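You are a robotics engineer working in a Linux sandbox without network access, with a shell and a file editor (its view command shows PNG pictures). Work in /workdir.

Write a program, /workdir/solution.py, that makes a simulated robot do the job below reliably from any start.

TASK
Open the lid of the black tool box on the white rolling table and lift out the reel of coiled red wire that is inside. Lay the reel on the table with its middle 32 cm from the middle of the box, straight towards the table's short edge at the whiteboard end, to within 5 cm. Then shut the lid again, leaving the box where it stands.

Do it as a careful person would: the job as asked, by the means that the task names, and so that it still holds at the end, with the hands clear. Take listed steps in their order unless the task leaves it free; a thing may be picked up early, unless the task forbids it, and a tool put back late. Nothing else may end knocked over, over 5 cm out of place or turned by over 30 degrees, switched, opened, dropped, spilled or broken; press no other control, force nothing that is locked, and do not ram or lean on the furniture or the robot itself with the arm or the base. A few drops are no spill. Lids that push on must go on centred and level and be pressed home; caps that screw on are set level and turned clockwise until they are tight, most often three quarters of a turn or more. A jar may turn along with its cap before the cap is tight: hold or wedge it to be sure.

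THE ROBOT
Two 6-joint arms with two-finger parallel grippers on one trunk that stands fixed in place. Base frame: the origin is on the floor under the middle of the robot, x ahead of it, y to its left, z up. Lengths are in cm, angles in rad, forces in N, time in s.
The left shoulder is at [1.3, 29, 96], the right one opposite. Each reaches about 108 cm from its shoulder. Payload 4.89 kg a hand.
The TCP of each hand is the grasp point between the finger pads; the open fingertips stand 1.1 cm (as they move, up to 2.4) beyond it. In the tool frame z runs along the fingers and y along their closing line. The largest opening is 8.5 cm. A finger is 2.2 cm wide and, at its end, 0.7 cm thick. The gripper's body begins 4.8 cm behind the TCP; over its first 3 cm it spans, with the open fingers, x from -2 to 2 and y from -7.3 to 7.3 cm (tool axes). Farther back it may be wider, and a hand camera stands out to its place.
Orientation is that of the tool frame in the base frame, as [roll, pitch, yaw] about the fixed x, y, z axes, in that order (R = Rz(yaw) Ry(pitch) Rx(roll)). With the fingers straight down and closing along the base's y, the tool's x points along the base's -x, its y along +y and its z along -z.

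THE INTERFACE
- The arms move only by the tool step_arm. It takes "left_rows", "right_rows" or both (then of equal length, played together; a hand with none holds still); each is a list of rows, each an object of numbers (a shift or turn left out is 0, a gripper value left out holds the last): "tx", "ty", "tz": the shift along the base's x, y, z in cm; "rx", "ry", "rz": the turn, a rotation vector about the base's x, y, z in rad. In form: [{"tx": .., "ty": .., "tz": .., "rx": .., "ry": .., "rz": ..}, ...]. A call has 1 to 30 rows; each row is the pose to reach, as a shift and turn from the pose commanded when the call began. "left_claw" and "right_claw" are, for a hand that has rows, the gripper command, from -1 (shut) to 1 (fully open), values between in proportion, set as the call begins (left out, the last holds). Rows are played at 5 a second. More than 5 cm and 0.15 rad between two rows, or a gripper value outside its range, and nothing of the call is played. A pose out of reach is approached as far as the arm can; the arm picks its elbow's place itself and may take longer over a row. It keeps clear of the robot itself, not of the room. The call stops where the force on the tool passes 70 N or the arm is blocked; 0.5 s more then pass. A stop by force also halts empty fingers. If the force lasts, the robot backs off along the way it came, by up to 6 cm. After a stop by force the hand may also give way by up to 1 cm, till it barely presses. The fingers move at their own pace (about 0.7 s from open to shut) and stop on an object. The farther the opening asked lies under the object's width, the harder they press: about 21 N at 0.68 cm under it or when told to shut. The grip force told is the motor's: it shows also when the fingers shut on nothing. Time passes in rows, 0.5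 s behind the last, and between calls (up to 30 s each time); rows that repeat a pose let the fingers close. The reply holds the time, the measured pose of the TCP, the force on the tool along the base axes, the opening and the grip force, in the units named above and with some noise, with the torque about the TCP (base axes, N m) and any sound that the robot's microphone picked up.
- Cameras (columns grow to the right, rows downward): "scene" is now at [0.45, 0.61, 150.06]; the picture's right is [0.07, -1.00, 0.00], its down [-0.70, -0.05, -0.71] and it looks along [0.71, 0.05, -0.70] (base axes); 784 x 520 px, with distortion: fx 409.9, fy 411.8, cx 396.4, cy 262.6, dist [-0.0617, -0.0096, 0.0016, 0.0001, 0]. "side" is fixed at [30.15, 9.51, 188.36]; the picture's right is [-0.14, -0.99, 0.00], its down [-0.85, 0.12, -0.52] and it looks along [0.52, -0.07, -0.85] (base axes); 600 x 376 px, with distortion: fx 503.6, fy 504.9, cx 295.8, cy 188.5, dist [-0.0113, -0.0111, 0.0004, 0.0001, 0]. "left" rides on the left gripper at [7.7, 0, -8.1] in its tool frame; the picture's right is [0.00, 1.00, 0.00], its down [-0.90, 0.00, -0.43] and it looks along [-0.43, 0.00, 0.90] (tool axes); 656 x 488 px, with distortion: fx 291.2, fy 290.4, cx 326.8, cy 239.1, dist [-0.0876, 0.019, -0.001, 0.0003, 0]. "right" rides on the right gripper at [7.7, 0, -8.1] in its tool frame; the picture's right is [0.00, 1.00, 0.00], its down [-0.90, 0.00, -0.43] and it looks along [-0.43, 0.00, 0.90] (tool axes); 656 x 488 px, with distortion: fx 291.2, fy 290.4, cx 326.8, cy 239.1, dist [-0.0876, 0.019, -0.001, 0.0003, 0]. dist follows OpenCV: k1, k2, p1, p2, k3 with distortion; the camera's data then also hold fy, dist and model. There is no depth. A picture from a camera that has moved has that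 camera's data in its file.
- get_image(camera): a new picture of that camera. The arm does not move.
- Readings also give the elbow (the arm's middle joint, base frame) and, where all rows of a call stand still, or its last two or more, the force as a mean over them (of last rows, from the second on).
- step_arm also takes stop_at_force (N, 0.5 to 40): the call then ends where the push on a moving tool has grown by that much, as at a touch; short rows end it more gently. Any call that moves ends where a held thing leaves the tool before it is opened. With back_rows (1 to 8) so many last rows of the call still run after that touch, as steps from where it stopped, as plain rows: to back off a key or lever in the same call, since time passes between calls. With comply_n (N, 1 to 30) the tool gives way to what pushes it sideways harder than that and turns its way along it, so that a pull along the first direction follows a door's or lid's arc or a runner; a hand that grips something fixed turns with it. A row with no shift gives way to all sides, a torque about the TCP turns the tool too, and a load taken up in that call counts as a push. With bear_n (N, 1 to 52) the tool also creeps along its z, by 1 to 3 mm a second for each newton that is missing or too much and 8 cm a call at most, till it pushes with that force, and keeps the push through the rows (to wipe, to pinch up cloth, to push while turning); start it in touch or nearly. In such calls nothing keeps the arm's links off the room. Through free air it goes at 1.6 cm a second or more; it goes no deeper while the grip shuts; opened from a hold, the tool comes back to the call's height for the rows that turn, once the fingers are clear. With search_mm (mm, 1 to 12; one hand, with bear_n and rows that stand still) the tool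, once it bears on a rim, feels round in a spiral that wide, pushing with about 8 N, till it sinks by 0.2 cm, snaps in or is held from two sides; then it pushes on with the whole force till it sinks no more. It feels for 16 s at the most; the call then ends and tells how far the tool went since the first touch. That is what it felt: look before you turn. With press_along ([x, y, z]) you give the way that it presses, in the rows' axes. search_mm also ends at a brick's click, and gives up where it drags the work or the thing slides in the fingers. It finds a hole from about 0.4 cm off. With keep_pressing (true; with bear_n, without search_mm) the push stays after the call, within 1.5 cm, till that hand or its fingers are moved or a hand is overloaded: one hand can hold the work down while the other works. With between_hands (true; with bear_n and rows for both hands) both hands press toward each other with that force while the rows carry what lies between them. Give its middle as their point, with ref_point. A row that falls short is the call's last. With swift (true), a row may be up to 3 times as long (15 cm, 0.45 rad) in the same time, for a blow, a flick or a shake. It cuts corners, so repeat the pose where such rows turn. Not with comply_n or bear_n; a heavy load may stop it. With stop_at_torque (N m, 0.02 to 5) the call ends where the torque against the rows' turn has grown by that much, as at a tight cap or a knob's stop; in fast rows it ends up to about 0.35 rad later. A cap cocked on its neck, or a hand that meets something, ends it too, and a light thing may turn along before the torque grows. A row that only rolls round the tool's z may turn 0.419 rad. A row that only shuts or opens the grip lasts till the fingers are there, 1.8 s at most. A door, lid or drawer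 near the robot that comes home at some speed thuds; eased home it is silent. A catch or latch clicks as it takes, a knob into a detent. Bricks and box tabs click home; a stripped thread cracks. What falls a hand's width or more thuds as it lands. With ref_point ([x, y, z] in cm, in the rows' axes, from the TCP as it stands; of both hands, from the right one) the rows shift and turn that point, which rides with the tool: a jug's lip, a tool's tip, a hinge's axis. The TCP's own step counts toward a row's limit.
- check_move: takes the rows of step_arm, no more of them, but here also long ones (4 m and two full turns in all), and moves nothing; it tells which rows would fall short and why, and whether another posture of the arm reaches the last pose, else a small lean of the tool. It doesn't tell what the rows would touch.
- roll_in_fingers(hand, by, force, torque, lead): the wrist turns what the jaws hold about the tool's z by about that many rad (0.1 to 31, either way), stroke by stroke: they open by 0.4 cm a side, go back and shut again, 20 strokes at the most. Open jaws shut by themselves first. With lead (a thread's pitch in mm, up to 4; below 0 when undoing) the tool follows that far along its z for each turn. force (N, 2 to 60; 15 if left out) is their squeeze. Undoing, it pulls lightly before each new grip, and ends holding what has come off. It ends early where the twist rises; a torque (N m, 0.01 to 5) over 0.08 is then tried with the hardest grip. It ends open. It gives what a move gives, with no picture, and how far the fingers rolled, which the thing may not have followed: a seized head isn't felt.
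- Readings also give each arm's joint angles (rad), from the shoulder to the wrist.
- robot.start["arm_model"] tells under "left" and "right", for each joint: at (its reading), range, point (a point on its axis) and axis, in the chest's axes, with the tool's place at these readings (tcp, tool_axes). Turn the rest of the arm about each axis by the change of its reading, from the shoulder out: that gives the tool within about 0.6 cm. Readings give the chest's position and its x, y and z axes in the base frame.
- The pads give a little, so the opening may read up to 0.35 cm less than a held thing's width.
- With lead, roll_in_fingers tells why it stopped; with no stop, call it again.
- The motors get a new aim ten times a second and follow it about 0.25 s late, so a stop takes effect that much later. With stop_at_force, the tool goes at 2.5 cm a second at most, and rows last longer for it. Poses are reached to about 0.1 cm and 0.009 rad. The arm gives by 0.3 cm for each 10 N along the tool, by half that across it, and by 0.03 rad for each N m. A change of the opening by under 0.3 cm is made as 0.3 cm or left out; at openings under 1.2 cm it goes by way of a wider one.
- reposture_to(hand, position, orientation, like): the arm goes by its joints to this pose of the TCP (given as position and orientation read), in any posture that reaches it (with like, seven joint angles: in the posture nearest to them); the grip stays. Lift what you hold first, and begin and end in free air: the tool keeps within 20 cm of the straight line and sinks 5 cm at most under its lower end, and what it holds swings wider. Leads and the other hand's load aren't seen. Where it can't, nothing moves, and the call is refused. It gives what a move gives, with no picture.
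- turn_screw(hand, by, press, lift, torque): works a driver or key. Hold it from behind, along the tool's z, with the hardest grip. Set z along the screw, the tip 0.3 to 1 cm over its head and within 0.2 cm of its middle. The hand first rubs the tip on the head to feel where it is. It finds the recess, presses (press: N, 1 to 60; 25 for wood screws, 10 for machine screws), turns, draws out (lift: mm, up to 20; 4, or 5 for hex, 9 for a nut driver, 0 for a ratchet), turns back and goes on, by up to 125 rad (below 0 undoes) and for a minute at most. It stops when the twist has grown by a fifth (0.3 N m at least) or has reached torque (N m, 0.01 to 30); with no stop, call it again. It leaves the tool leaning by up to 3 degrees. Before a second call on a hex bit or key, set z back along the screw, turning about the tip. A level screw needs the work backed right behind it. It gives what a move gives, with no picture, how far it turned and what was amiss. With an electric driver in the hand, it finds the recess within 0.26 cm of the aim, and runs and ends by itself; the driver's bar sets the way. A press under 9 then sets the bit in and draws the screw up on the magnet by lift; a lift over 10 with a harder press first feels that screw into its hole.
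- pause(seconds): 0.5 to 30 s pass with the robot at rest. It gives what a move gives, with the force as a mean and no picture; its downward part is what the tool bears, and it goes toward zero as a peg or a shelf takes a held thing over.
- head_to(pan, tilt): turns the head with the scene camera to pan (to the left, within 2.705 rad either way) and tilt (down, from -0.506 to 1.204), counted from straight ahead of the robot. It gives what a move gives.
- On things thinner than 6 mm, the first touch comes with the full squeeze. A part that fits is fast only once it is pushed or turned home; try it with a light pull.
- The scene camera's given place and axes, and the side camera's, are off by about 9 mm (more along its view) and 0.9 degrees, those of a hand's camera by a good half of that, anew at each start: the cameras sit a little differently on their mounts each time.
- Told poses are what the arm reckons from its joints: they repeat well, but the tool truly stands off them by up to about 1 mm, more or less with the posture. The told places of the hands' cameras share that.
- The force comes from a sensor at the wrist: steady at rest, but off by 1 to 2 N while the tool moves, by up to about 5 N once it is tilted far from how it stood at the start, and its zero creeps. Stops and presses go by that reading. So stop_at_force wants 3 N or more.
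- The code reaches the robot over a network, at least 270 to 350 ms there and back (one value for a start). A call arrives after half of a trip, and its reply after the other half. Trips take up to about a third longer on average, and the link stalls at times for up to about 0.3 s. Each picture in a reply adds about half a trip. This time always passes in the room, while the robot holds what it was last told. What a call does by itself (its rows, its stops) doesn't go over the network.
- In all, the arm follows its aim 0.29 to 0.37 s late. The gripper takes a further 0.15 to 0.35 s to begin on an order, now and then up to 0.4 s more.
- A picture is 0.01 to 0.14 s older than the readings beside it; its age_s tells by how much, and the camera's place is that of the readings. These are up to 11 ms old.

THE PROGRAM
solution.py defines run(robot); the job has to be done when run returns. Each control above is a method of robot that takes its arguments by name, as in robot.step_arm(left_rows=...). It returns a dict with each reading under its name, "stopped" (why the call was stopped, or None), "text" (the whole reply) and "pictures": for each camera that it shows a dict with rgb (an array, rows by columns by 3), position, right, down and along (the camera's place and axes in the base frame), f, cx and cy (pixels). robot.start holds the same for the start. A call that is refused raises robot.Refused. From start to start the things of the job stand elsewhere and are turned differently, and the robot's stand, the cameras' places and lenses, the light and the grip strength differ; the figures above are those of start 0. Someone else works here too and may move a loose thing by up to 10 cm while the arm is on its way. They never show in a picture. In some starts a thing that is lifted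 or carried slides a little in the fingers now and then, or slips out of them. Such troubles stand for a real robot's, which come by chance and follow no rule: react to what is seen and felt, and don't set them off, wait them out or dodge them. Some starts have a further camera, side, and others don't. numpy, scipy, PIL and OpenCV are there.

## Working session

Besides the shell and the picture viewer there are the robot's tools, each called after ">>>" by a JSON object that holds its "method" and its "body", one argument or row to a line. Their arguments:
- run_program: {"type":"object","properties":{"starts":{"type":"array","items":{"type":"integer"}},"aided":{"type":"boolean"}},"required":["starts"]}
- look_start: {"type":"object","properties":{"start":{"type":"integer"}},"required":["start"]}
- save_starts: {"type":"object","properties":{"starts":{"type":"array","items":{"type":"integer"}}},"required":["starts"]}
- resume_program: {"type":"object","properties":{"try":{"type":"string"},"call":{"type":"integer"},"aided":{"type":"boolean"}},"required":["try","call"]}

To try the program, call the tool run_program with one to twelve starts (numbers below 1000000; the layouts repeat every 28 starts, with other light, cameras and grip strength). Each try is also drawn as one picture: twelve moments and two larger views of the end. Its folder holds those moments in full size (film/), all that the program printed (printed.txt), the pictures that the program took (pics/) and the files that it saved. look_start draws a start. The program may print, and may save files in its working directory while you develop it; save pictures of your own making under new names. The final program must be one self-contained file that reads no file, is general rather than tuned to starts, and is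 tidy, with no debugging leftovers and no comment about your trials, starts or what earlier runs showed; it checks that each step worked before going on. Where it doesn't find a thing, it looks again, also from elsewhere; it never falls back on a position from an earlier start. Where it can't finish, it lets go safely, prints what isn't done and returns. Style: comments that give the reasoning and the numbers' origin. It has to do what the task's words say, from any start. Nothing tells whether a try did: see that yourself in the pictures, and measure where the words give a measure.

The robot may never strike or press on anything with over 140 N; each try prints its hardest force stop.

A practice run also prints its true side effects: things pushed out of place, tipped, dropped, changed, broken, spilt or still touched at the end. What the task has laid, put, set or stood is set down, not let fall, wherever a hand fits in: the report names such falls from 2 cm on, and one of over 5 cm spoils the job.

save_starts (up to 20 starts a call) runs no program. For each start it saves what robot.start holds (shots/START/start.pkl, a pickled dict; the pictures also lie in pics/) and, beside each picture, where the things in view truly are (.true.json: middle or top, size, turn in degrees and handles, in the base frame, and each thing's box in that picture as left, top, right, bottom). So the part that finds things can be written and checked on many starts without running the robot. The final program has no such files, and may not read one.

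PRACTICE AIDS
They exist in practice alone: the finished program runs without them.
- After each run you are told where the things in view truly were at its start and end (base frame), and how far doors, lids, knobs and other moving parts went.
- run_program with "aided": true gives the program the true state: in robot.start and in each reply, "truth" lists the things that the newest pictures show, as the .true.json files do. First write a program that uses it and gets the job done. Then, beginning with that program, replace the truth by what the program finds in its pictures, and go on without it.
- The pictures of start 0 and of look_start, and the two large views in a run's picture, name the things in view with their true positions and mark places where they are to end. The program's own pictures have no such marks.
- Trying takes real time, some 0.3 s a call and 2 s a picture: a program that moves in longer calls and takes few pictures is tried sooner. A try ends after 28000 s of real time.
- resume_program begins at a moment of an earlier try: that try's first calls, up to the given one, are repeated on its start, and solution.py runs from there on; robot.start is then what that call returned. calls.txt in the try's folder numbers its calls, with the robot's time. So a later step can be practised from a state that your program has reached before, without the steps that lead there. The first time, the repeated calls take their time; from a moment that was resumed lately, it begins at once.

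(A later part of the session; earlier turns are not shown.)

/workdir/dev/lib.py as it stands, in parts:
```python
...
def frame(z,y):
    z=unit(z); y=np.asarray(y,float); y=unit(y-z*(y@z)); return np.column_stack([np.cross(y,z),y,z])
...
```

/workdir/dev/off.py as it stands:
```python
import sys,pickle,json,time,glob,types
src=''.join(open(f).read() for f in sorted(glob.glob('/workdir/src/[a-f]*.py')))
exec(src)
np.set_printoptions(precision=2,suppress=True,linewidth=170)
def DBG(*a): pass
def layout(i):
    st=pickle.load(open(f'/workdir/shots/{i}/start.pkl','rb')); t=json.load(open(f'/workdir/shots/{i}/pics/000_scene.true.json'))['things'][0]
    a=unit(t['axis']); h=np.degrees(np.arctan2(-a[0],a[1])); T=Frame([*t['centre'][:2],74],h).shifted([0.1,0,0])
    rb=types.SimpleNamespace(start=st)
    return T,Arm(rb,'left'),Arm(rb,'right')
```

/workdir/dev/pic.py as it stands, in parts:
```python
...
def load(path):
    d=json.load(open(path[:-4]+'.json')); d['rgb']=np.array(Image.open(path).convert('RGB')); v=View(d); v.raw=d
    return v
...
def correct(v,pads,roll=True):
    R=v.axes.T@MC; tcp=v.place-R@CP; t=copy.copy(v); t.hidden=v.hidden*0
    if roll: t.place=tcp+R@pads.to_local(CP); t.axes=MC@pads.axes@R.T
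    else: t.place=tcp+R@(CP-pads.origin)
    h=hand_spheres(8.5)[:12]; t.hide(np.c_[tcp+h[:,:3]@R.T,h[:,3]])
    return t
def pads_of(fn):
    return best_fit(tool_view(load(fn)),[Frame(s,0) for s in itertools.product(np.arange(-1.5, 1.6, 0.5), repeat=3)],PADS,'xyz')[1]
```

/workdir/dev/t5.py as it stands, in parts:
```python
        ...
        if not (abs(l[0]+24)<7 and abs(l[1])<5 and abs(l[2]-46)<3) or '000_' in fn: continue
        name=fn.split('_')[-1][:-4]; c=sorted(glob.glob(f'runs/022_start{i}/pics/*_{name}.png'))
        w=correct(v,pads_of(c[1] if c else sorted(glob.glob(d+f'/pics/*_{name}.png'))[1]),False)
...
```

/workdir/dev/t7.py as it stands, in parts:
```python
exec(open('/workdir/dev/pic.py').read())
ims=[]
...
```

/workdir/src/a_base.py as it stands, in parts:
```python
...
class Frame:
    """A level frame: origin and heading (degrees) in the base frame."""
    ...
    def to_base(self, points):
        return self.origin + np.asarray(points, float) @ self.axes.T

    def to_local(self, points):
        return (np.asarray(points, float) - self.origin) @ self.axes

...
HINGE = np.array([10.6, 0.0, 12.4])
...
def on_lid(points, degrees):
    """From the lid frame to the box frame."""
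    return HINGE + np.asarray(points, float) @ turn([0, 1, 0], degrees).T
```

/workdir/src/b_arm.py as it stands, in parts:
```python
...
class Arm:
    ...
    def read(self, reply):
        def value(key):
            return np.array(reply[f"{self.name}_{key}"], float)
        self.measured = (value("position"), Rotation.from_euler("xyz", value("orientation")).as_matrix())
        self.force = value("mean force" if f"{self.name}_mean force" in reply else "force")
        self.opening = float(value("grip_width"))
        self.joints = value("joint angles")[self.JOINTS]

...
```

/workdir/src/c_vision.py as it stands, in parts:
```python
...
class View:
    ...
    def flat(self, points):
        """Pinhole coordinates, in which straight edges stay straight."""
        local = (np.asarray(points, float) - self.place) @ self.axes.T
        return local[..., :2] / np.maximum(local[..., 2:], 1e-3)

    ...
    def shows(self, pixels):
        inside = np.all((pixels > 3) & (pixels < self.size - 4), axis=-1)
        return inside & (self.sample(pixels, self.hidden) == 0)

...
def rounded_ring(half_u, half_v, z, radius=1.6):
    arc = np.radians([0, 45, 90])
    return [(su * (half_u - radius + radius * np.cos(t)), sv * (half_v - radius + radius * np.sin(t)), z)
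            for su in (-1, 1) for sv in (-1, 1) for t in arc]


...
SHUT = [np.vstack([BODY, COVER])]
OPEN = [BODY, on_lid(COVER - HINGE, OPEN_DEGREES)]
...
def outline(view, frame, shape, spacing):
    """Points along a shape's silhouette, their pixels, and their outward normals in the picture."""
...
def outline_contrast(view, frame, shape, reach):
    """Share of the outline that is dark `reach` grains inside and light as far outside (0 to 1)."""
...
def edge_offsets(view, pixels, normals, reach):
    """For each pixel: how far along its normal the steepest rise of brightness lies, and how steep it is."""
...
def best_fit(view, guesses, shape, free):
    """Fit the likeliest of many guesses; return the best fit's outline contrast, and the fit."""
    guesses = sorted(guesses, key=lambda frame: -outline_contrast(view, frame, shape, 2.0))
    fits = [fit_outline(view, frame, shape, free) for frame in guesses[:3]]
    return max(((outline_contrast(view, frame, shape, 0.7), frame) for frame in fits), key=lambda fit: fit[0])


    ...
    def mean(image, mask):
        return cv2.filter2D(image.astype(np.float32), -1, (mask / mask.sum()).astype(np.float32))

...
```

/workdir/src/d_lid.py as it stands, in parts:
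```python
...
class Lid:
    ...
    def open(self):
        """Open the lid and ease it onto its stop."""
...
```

View /workdir/dev/v.png

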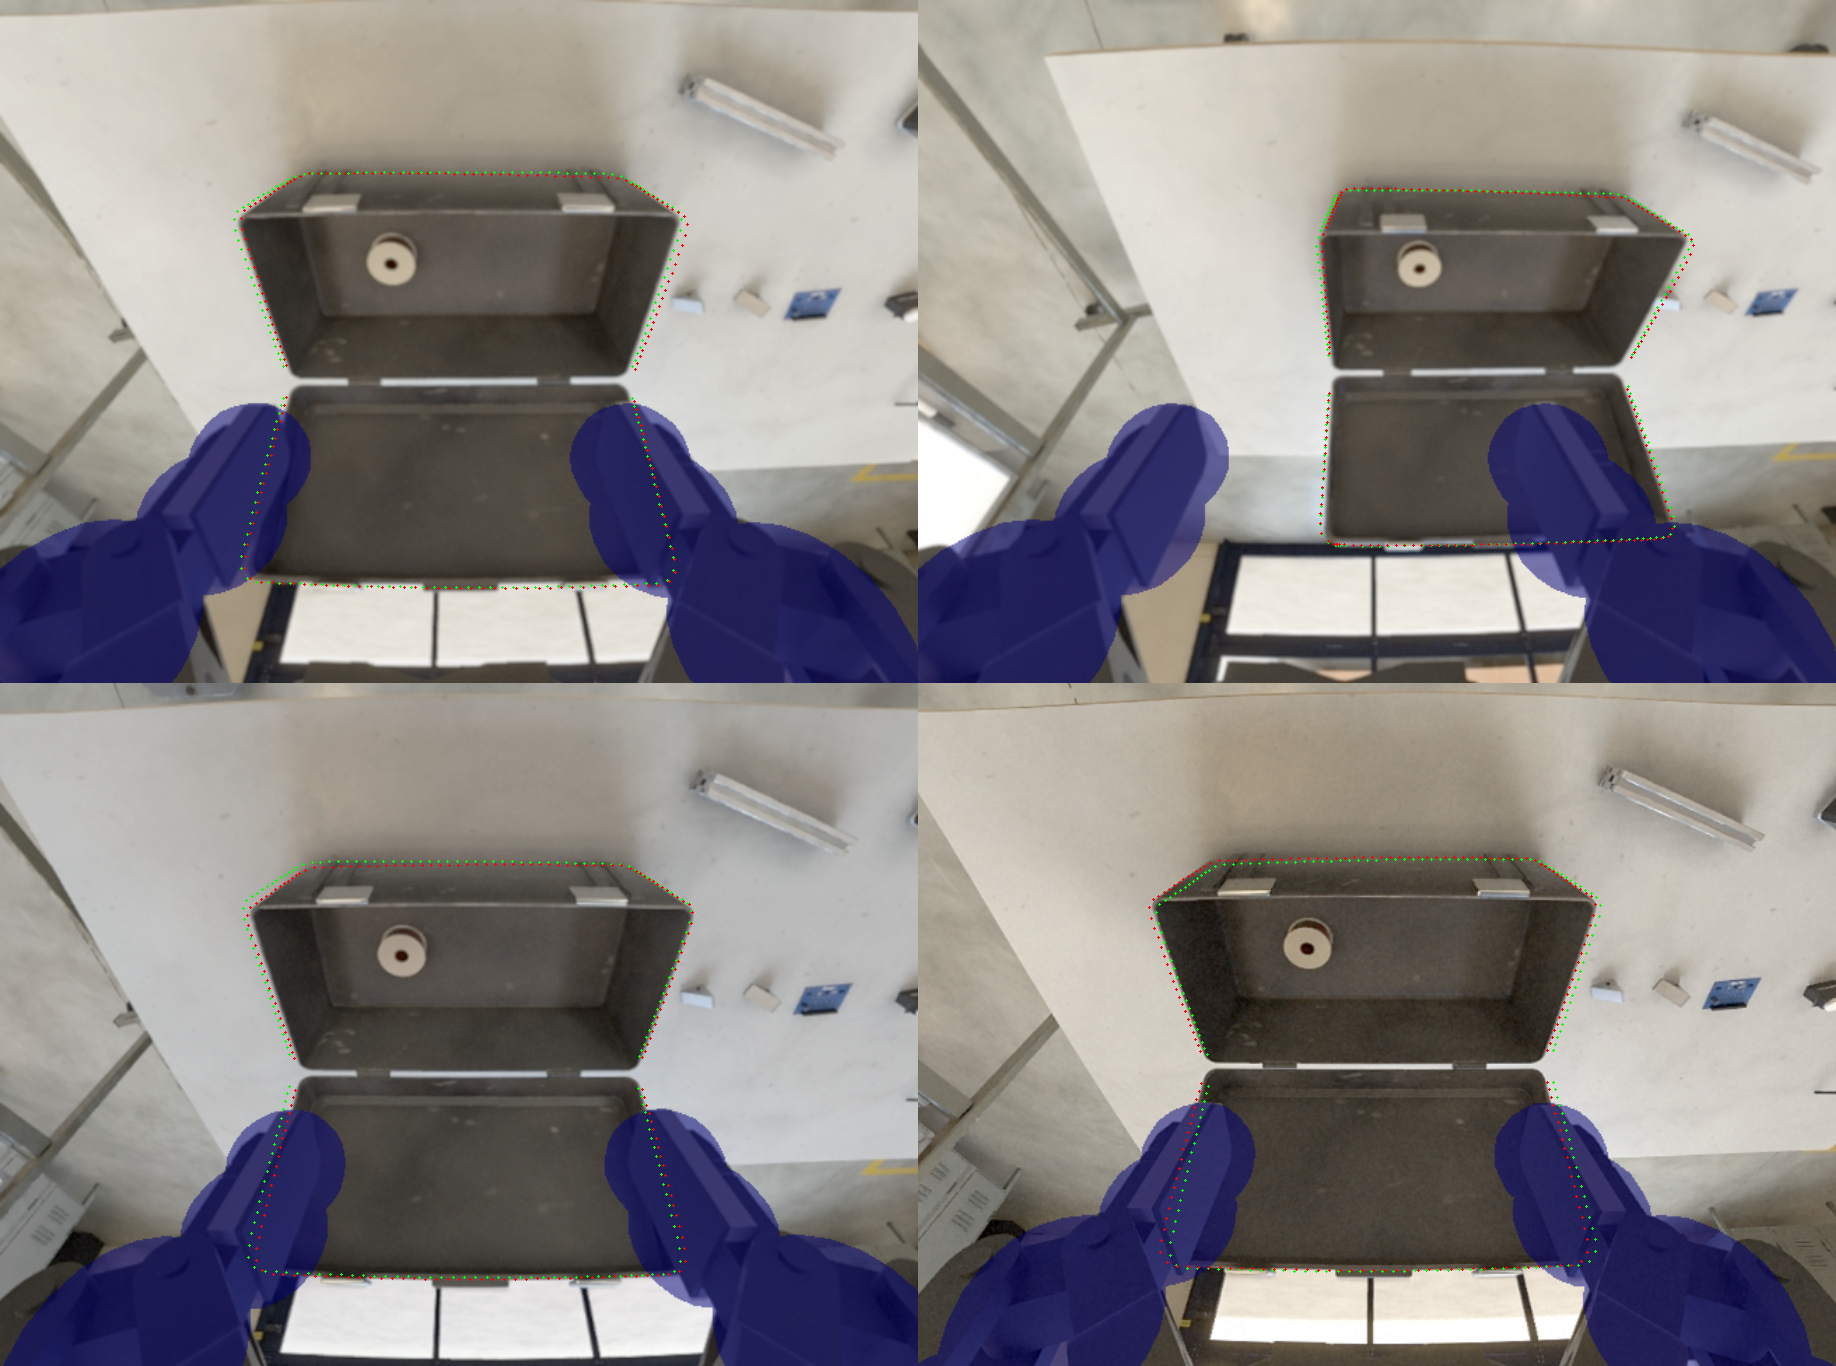

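```bash
cd /workdir && cat > dev/t8.py <<'E'
exec(open('/workdir/dev/pic.py').read())
def make(p):
    body=np.array(rounded_ring(p[0],p[1],0.3)+rounded_ring(p[2],p[3],12.3))
    cover=np.array(rounded_ring(p[2],p[3],12.4)+rounded_ring(p[4],p[5],16.8)+rounded_ring(p[6],p[7],17.8))
    return [np.vstack([body,cover])],[body,on_lid(cover-HINGE,105)]
data=[]
for d in sorted(glob.glob('runs/022_*')+glob.glob('runs/024_*')):
    i=int(d.split('start')[1]); box,L,R=layout(i%28)
    for name in ('left','right'):
        fs=sorted(glob.glob(d+f'/pics/*_{name}.png')); pads=None
        for fn in fs[2:]:
            v=load(fn); l=box.to_local(v.place)
            if not (abs(l[0]+26)<9 and abs(l[2]-48)<5): continue
            pads=pads or pads_of(fs[1]); w=correct(v,pads,False)
            o=[best_fit(w,[box],s,'xyh') for s in (SHUT,OPEN)]; k=int(o[1][0]>o[0][0]); data.append([w,o[k][1],k,box])
print(len(data),sum(d[2] for d in data))
p=np.array([9.6,19.2,10.4,20,10,19.6,9,18.6]); p0=p.copy()
def signed(w,frame,shape,px):
    # signed distance of edge pixels to the union of the hulls
    out=[]
    for part in shape:
        P=frame.to_base(part); h=cv2.convexHull(w.flat(P).astype(np.float32),returnPoints=False)[:,0]
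        a=w.flat(P[h]); b=np.roll(a,-1,0); n=(b-a)[:,::-1]*[1,-1]; n/=np.linalg.norm(n,axis=1,keepdims=True)+1e-9
        n*=np.sign(np.sum(n*(a-a.mean(0)),1))[:,None]
        out.append(np.max(np.einsum('ijk,jk->ij',px[:,None]-a[None],n),axis=1))
    return np.min(out,0)*40
for it in range(3):
    obs=[]
    for d in data:
        w,f,k,_=d; pts,px,nm=outline(w,f,make(p)[k],1.5); off,rise=edge_offsets(w,px,nm,7)
        keep=(rise>.12)&w.shows(px+7*nm)&w.shows(px-7*nm); e=(px+off[:,None]*nm)[keep]
        K=np.array([[w.focal[0],0,w.centre[0]],[0,w.focal[1],w.centre[1]],[0,0,1]]); obs.append(cv2.undistortPoints(e.reshape(-1,1,2),K,w.dist).reshape(-1,2))
    def res(x):
        S=make(x[:8]); r=[(x[:8]-p0)*0.5]
        for j,(d,o) in enumerate(zip(data,obs)):
            c=x[8+3*j:11+3*j]; f=Frame(d[1].origin+[c[0],c[1],0],d[1].heading+c[2]); r.append(signed(d[0],f,S[d[2]],o))
        return np.concatenate(r)
    x=least_squares(res,np.r_[p,np.zeros(3*len(data))],loss='soft_l1',f_scale=.15,max_nfev=8).x; p=x[:8]
    for j,d in enumerate(data): c=x[8+3*j:11+3*j]; d[1]=Frame(d[1].origin+[c[0],c[1],0],d[1].heading+c[2])
    print(p,np.std(res(x)))
for k in (0,1):
    E=np.array([[*d[3].to_local(d[1].origin)[:2],d[1].heading-d[3].heading,outline_contrast(d[0],d[1],make(p)[k],.7)] for d in data if d[2]==k]); print(k,np.median(E,0),E.std(0),E[:,3].min())
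E
python3 dev/t8.py
```

```text
32 11
[ 9.76 19.03 10.46 19.56 10.01 19.69  9.39 19.08] 0.3094562738015641
[ 9.97 18.78 10.47 19.55 10.19 19.62  9.38 19.09] 0.23531573170446551
[10.02 18.7  10.49 19.55 10.21 19.61  9.37 19.1 ] 0.23000343640469684
0 [-0.22 -0.09 -0.24  0.96] [0.22 0.23 0.54 0.03] 0.8982906100116198
1 [0.37 0.09 0.26 0.94] [0.29 0.28 0.55 0.13] 0.6117227994478666
```

```bash
cd /workdir && ls && wc -l src/*.py dev/*.py && cat src/a_base.py src/b_arm.py
```

```text
__pycache__
dev
pics
runs
shots
solution.py
src
src_old1
src_old2
start0
   108 src/a_base.py
   226 src/b_arm.py
   263 src/c_vision.py
   271 src/d_lid.py
   106 src/e_reel.py
   154 src/f_job.py
    27 dev/cam.py
    28 dev/dbg.py
    17 dev/e1.py
    25 dev/e10.py
    29 dev/e2.py
    16 dev/e3.py
    39 dev/e4.py
    27 dev/e5.py
    21 dev/e6.py
    10 dev/e7.py
    32 dev/e8.py
    45 dev/e9.py
    24 dev/kin.py
    50 dev/lib.py
     9 dev/mont.py
    10 dev/off.py
    33 dev/pic.py
    14 dev/r1.py
    21 dev/r2.py
     8 dev/r3.py
     7 dev/r4.py
    10 dev/r5.py
    40 dev/search.py
    15 dev/t1.py
    15 dev/t2.py
    13 dev/t3.py
    14 dev/t4.py
    13 dev/t5.py
     9 dev/t6.py
     8 dev/t7.py
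    42 dev/t8.py
     8 dev/t_b3.py
    16 dev/t_brace.py
    23 dev/t_brace2.py
    24 dev/t_clear.py
    22 dev/t_clear2.py
     9 dev/t_coarse.py
    31 dev/t_lidpath.py
    93 dev/t_paths.py
     9 dev/t_plan.py
    21 dev/t_reach.py
    20 dev/t_table.py
  2075 total
"""Open the tool box, lay the wire reel on the table beside it, and shut the box.

The lid has a catch that can hold more than it takes to tip the light box, so
one hand pinches the lid's lip while the other braces the body right under it.
Pictures give places to about half a centimetre; touches give the rest.

Lengths are in cm and forces in N. Angles named in degrees say so.
The box frame has its origin under the middle of the box, on the table:
u runs from the front (lip) to the hinge, v to the left, z up.
"""
import itertools

import cv2
import numpy as np
from scipy.ndimage import map_coordinates
from scipy.optimize import least_squares
from scipy.spatial.transform import Rotation

UP = np.array([0.0, 0.0, 1.0])


class Trouble(Exception):
    """A step did not work; the text says what was seen or felt."""


# ---------------------------------------------------------------- geometry

def unit(v):
    v = np.asarray(v, float)
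    return v / np.linalg.norm(v)


def turn(axis, degrees):
    return Rotation.from_rotvec(unit(axis) * np.radians(degrees)).as_matrix()


def rotvec(matrix):
    return Rotation.from_matrix(matrix).as_rotvec()


def tool_axes(heading, down, roll=0.0):
    """Tool frame whose fingers point `down` degrees below the level heading.

    With no roll the jaws close level and the camera is on the lower side.
    """
    level = np.array([[0.0, 0, 1], [0, 1, 0], [-1, 0, 0]])
    return turn(UP, heading) @ turn([0, 1, 0], down) @ level @ turn(UP, roll)


class Frame:
    """A level frame: origin and heading (degrees) in the base frame."""

    def __init__(self, origin, heading):
        self.origin = np.array(origin, float)
        self.heading = float(heading)
        self.axes = turn(UP, heading)
        self.back, self.left = self.axes[:, 0], self.axes[:, 1]

    def to_base(self, points):
        return self.origin + np.asarray(points, float) @ self.axes.T

    def to_local(self, points):
        return (np.asarray(points, float) - self.origin) @ self.axes

    def shifted(self, local):
        return Frame(self.to_base(local), self.heading)


def between(start, end, step, degrees):
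    """Evenly spaced poses (place, axes) from one pose to another, the first left out."""
    shift, twist = end[0] - start[0], rotvec(end[1] @ start[1].T)
    count = int(np.ceil(max(1, np.linalg.norm(shift) / step, np.degrees(np.linalg.norm(twist)) / degrees)))
    return [(start[0] + shift * share, Rotation.from_rotvec(twist * share).as_matrix() @ start[1])
            for share in np.arange(1, count + 1) / count]


def backed(pose, back, rise=0.0):
    """The pose drawn back along the fingers, and raised."""
    return pose[0] - back * pose[1][:, 2] + rise * UP, pose[1]


def raised(pose, rise):
    return backed(pose, 0, rise)


# ------------------------------------------------- the things, as measured

TABLE_HEIGHT = 74.0     # for the pictures; a touch refines it
HINGE = np.array([10.6, 0.0, 12.4])
OPEN_DEGREES = 105.0    # the lid's stop, where it stays by its own weight
# The lid frame is the box frame moved to the hinge and turned with the lid.
LID_FRONT = -21.0       # outer face of the lid's front wall
LID_WALL = 0.5          # its thickness
LIP_DEPTH, LIP_BOTTOM, LIP_TOP = 0.7, 0.2, 1.0
LIP_THICKNESS, LIP_MIDDLE = LIP_TOP - LIP_BOTTOM, (LIP_TOP + LIP_BOTTOM) / 2
LIP_CORNER = np.array([LID_FRONT - LIP_DEPTH, 0, LIP_TOP])      # outer and upper
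RIM_CORNER = np.array([LID_FRONT + LID_WALL, 0, 0])             # inner and lower
BRACE_SPOT = np.array([-9.8, 0.0, 3.5])     # low on the tapered front wall, for leverage
BOX_FLOOR = 0.4
REEL_RADIUS, REEL_HEIGHT = 2.8, 2.8
# In the table's axes. Seen from the robot's side, the whiteboard end is the right one.
GOAL = np.array([0.0, -32.0, 0.0])


def on_lid(points, degrees):
    """From the lid frame to the box frame."""
    return HINGE + np.asarray(points, float) @ turn([0, 1, 0], degrees).T


# -------------------------------------------------------------------- arms

FULL_OPENING = 8.5
WRIST_BEHIND = 24.2     # from the TCP back to the crossing of the last two joints


def tip_reach(opening):
    """How far the fingertips stand beyond the TCP: they swing on links 5.7 cm long."""
    return np.sqrt(5.7 ** 2 - (opening / 2 - 0.5) ** 2) - 3.32


def tip_corners(axes, opening):
    """The outer corners of the fingertips (2.2 wide, 0.7 thick), from the TCP."""
    return np.array([(x, y, tip_reach(opening)) for x in (-1.1, 1.1)
                     for y in (-opening / 2 - 0.7, opening / 2 + 0.7)]) @ axes.T


def hand_spheres(opening):
    """Spheres (x, y, z, radius) that fill the hand, in the tool frame; the pads come first."""
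    shut = np.array([(0, 0.35, 1.3, 1.0), (0, 0.35, -0.5, 1.1), (0, 1.5, -2.6, 1.3),
                     (0, 3.3, -4.4, 1.5), (0, 5.2, -6.3, 1.3), (0, 2.3, -8.5, 2.0)])
    wide = np.array([(0, 4.6, 0.1, 1.0), (0, 4.6, -1.7, 1.1), (0, 5.6, -3.9, 1.4),
                     (0, 5.8, -6.2, 1.5), (0, 5.6, -8.5, 1.4), (0, 2.3, -8.5, 2.0)])
    finger = shut + (wide - shut) * opening / FULL_OPENING
    fingers = np.stack([finger, finger * [1, -1, 1, 1]], axis=1).reshape(-1, 4)
    camera_and_plug = [(8.1, 0, -10.2, 2.0), (5.3, 0, -11.5, 1.0), (-4.2, 0, -10.3, 1.9)]
    body = [(0, 0, -6.8, 2.0)] + [(0, 0, z, 3.9) for z in (-12.5, -15, -18, -21, -24, -26.5)]
    return np.vstack([fingers, camera_and_plug, body])


class Arm:
    """Kinematics and moves of one arm. A pose is (TCP position, tool axes)."""

    JOINTS = [0, 1, 3, 4, 5, 6]     # the third entry of the model is a dummy

    def __init__(self, robot, name):
        self.robot, self.name = robot, name
        self.side = 1 if name == "left" else -1
        # High and to the side: clear of the other arm and of the head's view.
        self.parking = np.array([42.0, 38.0 * self.side, 122.0])
        model = robot.start["arm_model"][name]
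        chest = np.array(robot.start["chest position"])
        chest_axes = np.array(robot.start["chest axes"])
        self.zero = np.array(model["at"])[self.JOINTS]
        self.limits = np.array(model["range"])[self.JOINTS]
        self.pivots = chest + np.array(model["point"])[self.JOINTS] @ chest_axes
        self.spins = np.array([unit(a) for a in np.array(model["axis"])[self.JOINTS] @ chest_axes])
        self.tool = (chest + np.array(model["tcp"]) @ chest_axes,
                     Rotation.from_matrix((np.array(model["tool_axes"]) @ chest_axes).T).as_matrix())
        self.camera_error = np.zeros(3)
        self.read(robot.start)
        self.pose = self.measured   # the pose last commanded, which rows count from

    def read(self, reply):
        def value(key):
            return np.array(reply[f"{self.name}_{key}"], float)
        self.measured = (value("position"), Rotation.from_euler("xyz", value("orientation")).as_matrix())
        self.force = value("mean force" if f"{self.name}_mean force" in reply else "force")
        self.opening = float(value("grip_width"))
        self.joints = value("joint angles")[self.JOINTS]

    def forward(self, joints):
        """The tool's pose, a point on each joint's axis, and the axes."""
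        turns = Rotation.from_rotvec(self.spins * (joints - self.zero)[:, None]).as_matrix()
        shift, axes, points, spins = np.zeros(3), np.eye(3), [], []
        for pivot, spin, step in zip(self.pivots, self.spins, turns):
            points.append(axes @ pivot + shift)
            spins.append(axes @ spin)
            shift, axes = shift + axes @ (pivot - step @ pivot), axes @ step
        return (axes @ self.tool[0] + shift, axes @ self.tool[1]), np.array(points), np.array(spins)

    def solve(self, pose, joints=None):
        """Joint angles for a pose with the elbow up and the wrist unflipped, or None."""
        if joints is None:
            down = np.arcsin(np.clip(-pose[1][2, 2], -1, 1))
            joints = np.array([0.3, 1.0, 1.3, np.pi + 0.3 - down, np.pi / 2, 0.0])
            roll = rotvec(self.forward(joints)[0][1].T @ pose[1])[2]
            joints[5] = -roll * self.side
        for _ in range(40):
            (place, axes), points, spins = self.forward(joints)
            miss = np.r_[pose[0] - place, 30 * rotvec(pose[1] @ axes.T)]
            if np.linalg.norm(miss) < 0.03:
                joints = np.r_[joints[:5], (joints[5] + np.pi) % (2 * np.pi) - np.pi]
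                within = np.all((joints > self.limits[:, 0] + 0.06) & (joints < self.limits[:, 1] - 0.06))
                return joints if within and joints[2] > 0.2 and joints[4] > 0.2 else None
            jacobian = np.vstack([np.cross(spins, place - points).T, 30 * spins.T])
            step = jacobian.T @ np.linalg.solve(jacobian @ jacobian.T + np.eye(6), miss)
            joints = joints + step * min(1, 0.4 / np.abs(step).max())
            joints[2] = max(joints[2], 0.1)
        return None

    def ease(self, poses):
        """How far (rad) the elbow and the wrist stay from straight at these poses; 0 if out of reach."""
        solutions = [self.solve(pose) for pose in poses]
        return min(0.0 if joints is None else min(joints[2], joints[4]) for joints in solutions)

    def spheres(self, joints, opening):
        """Spheres that fill the hand, the wrist and the forearm, in the base frame."""
        (place, axes), points, _ = self.forward(joints)
        hand = hand_spheres(opening)
        parts = [np.c_[place + hand[:, :3] @ axes.T, hand[:, 3]]]
        wrist = place - WRIST_BEHIND * axes[:, 2]
        for start, end, radius, shares in ((wrist, points[4], 4.2, (0.4, 0.8, 1.15)),
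                                           (points[4], points[3], 4.8, (0.3, 0.6)),
                                           (points[4], points[3], 5.8, (0.9, 1.1, 1.3)),
                                           (points[3], points[2], 4.8, np.linspace(0.1, 1, 8))):
            parts.append(np.c_[start + np.outer(shares, end - start), np.full(len(shares), radius)])
        return np.vstack(parts)

    def rows(self, poses):
        keys = ("tx", "ty", "tz", "rx", "ry", "rz")
        return [dict(zip(keys, map(float, np.r_[place - self.pose[0], rotvec(axes @ self.pose[1].T)])))
                for place, axes in poses]

    def spread(self, poses, step=4.0, degrees=7.0):
        """Fill in poses so that no row is longer than asked (five rows a second)."""
        return [pose for pair in zip([self.pose] + poses, poses) for pose in between(*pair, step, degrees)]

    def shifted(self, shift):
        return self.pose[0] + shift, self.pose[1]

    def follow(self, poses, step=4.0, rest=0, opening=None, **options):
        """Move through the poses; return why the move was stopped, or None."""
        poses = self.spread(poses, step)
        poses += poses[-1:] * rest
        if opening is not None:
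            options[f"{self.name}_claw"] = 2 * opening / FULL_OPENING - 1
        return play({self: poses}, **options)

    def move(self, poses, **options):
        """A move through free air, which has to arrive."""
        stopped = self.follow(poses, **options)
        miss = np.linalg.norm(self.measured[0] - poses[-1][0])
        if stopped or miss > 1.0:
            self.pose = self.measured
            raise Trouble(f"the {self.name} hand ended {miss:.1f} cm off its aim ({stopped})")

    def travel(self, pose, opening=None):
        """Go straight, but turn as the joints would on their own way, so that none meets its limit."""
        goal = self.solve(pose)
        if goal is None:
            raise Trouble(f"the {self.name} arm cannot reach {np.round(pose[0])}")
        count = int(np.abs(goal - self.joints).max() / 0.02) + 2
        fine = [(place, self.forward(joints)[0][1]) for place, joints in
                zip(np.linspace(self.pose[0], pose[0], count), np.linspace(self.joints, goal, count))]
        poses = [self.pose]
        for this, following in zip(fine, fine[1:]):
            if len(between(poses[-1], following, 4.0, 7.0)) > 1:
                poses.append(this)
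        self.move(poses[1:] + [pose], opening=opening)

    def rest(self):
        """Stand still and return the mean force."""
        self.follow([self.pose], rest=2)
        return self.force

    def jaws(self, opening):
        """Set the jaws and wait for them (up to 1.4 s); return the opening reached."""
        self.follow([self.pose], rest=5, opening=opening)
        return self.opening

    def touch(self, shift, force=3.0):
        """Creep along `shift` at 0.75 cm/s; return whether something was met."""
        self.rest()
        return self.follow([self.shifted(shift)], step=0.15, stop_at_force=force) is not None

    def picture(self):
        self.rest()
        return View(self.robot.get_image(camera=self.name)["pictures"][self.name])

    def calibrate(self):
        """The camera may sit 1.5 cm off its stated place; its picture of the pads shows by how much."""
        for heading in (0, 40, -40):
            # Tipped back, the dark fingers show against the light floor.
            self.travel((self.parking, tool_axes(heading, 120)), opening=FULL_OPENING)
            view = self.picture()
            place, axes = self.measured
            view.place, view.axes = (view.place - place) @ axes, view.axes @ axes
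            error = find_pads(view)
            if error is not None:
                self.camera_error = error
                return
        print(f"The {self.name} camera does not show the pads; it is used as stated.")

    def look(self):
        view = self.picture()
        view.place -= self.measured[1] @ self.camera_error
        view.hide(self.spheres(self.joints, self.opening)[:12])
        return view

    def withdraw(self):
        """Draw back along the fingers and then rise, as far as that goes."""
        self.follow([backed(self.pose, 8), backed(self.pose, 8, 10)], step=2.0)
        self.pose = self.measured

    def park(self):
        self.travel((self.parking, tool_axes(0, 90)))


def play(paths, **options):
    """Play poses of one arm, or of both together; return why it was stopped, or None."""
    robot = next(iter(paths)).robot
    for first in range(0, max(map(len, paths.values())), 30):
        parts = {arm: poses[first:first + 30] for arm, poses in paths.items()}
        rows = {f"{arm.name}_rows": arm.rows(poses) for arm, poses in parts.items()}
        try:
            reply = robot.step_arm(**rows, **options)
        except robot.Refused as refusal:
            raise Trouble(f"a move was refused: {refusal}") from refusal
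        for arm, poses in parts.items():
            arm.read(reply)
            arm.pose = arm.measured if reply["stopped"] else poses[-1]
        if reply["stopped"]:
            return reply["stopped"]
    return None


def camera_pose(place, target, heading):
    """Hand pose that puts its camera at `place`, tipped to face `target`."""
    sight = target - place
    down = np.degrees(np.arctan2(-sight[2], sight @ turn(UP, heading)[:, 0]))
    # The camera sits at (7.7, 0, -8.1) and leans 25.5 degrees toward the fingers.
    axes = tool_axes(heading, down + 25.5)
    return place - axes @ [7.7, 0, -8.1], axes
```

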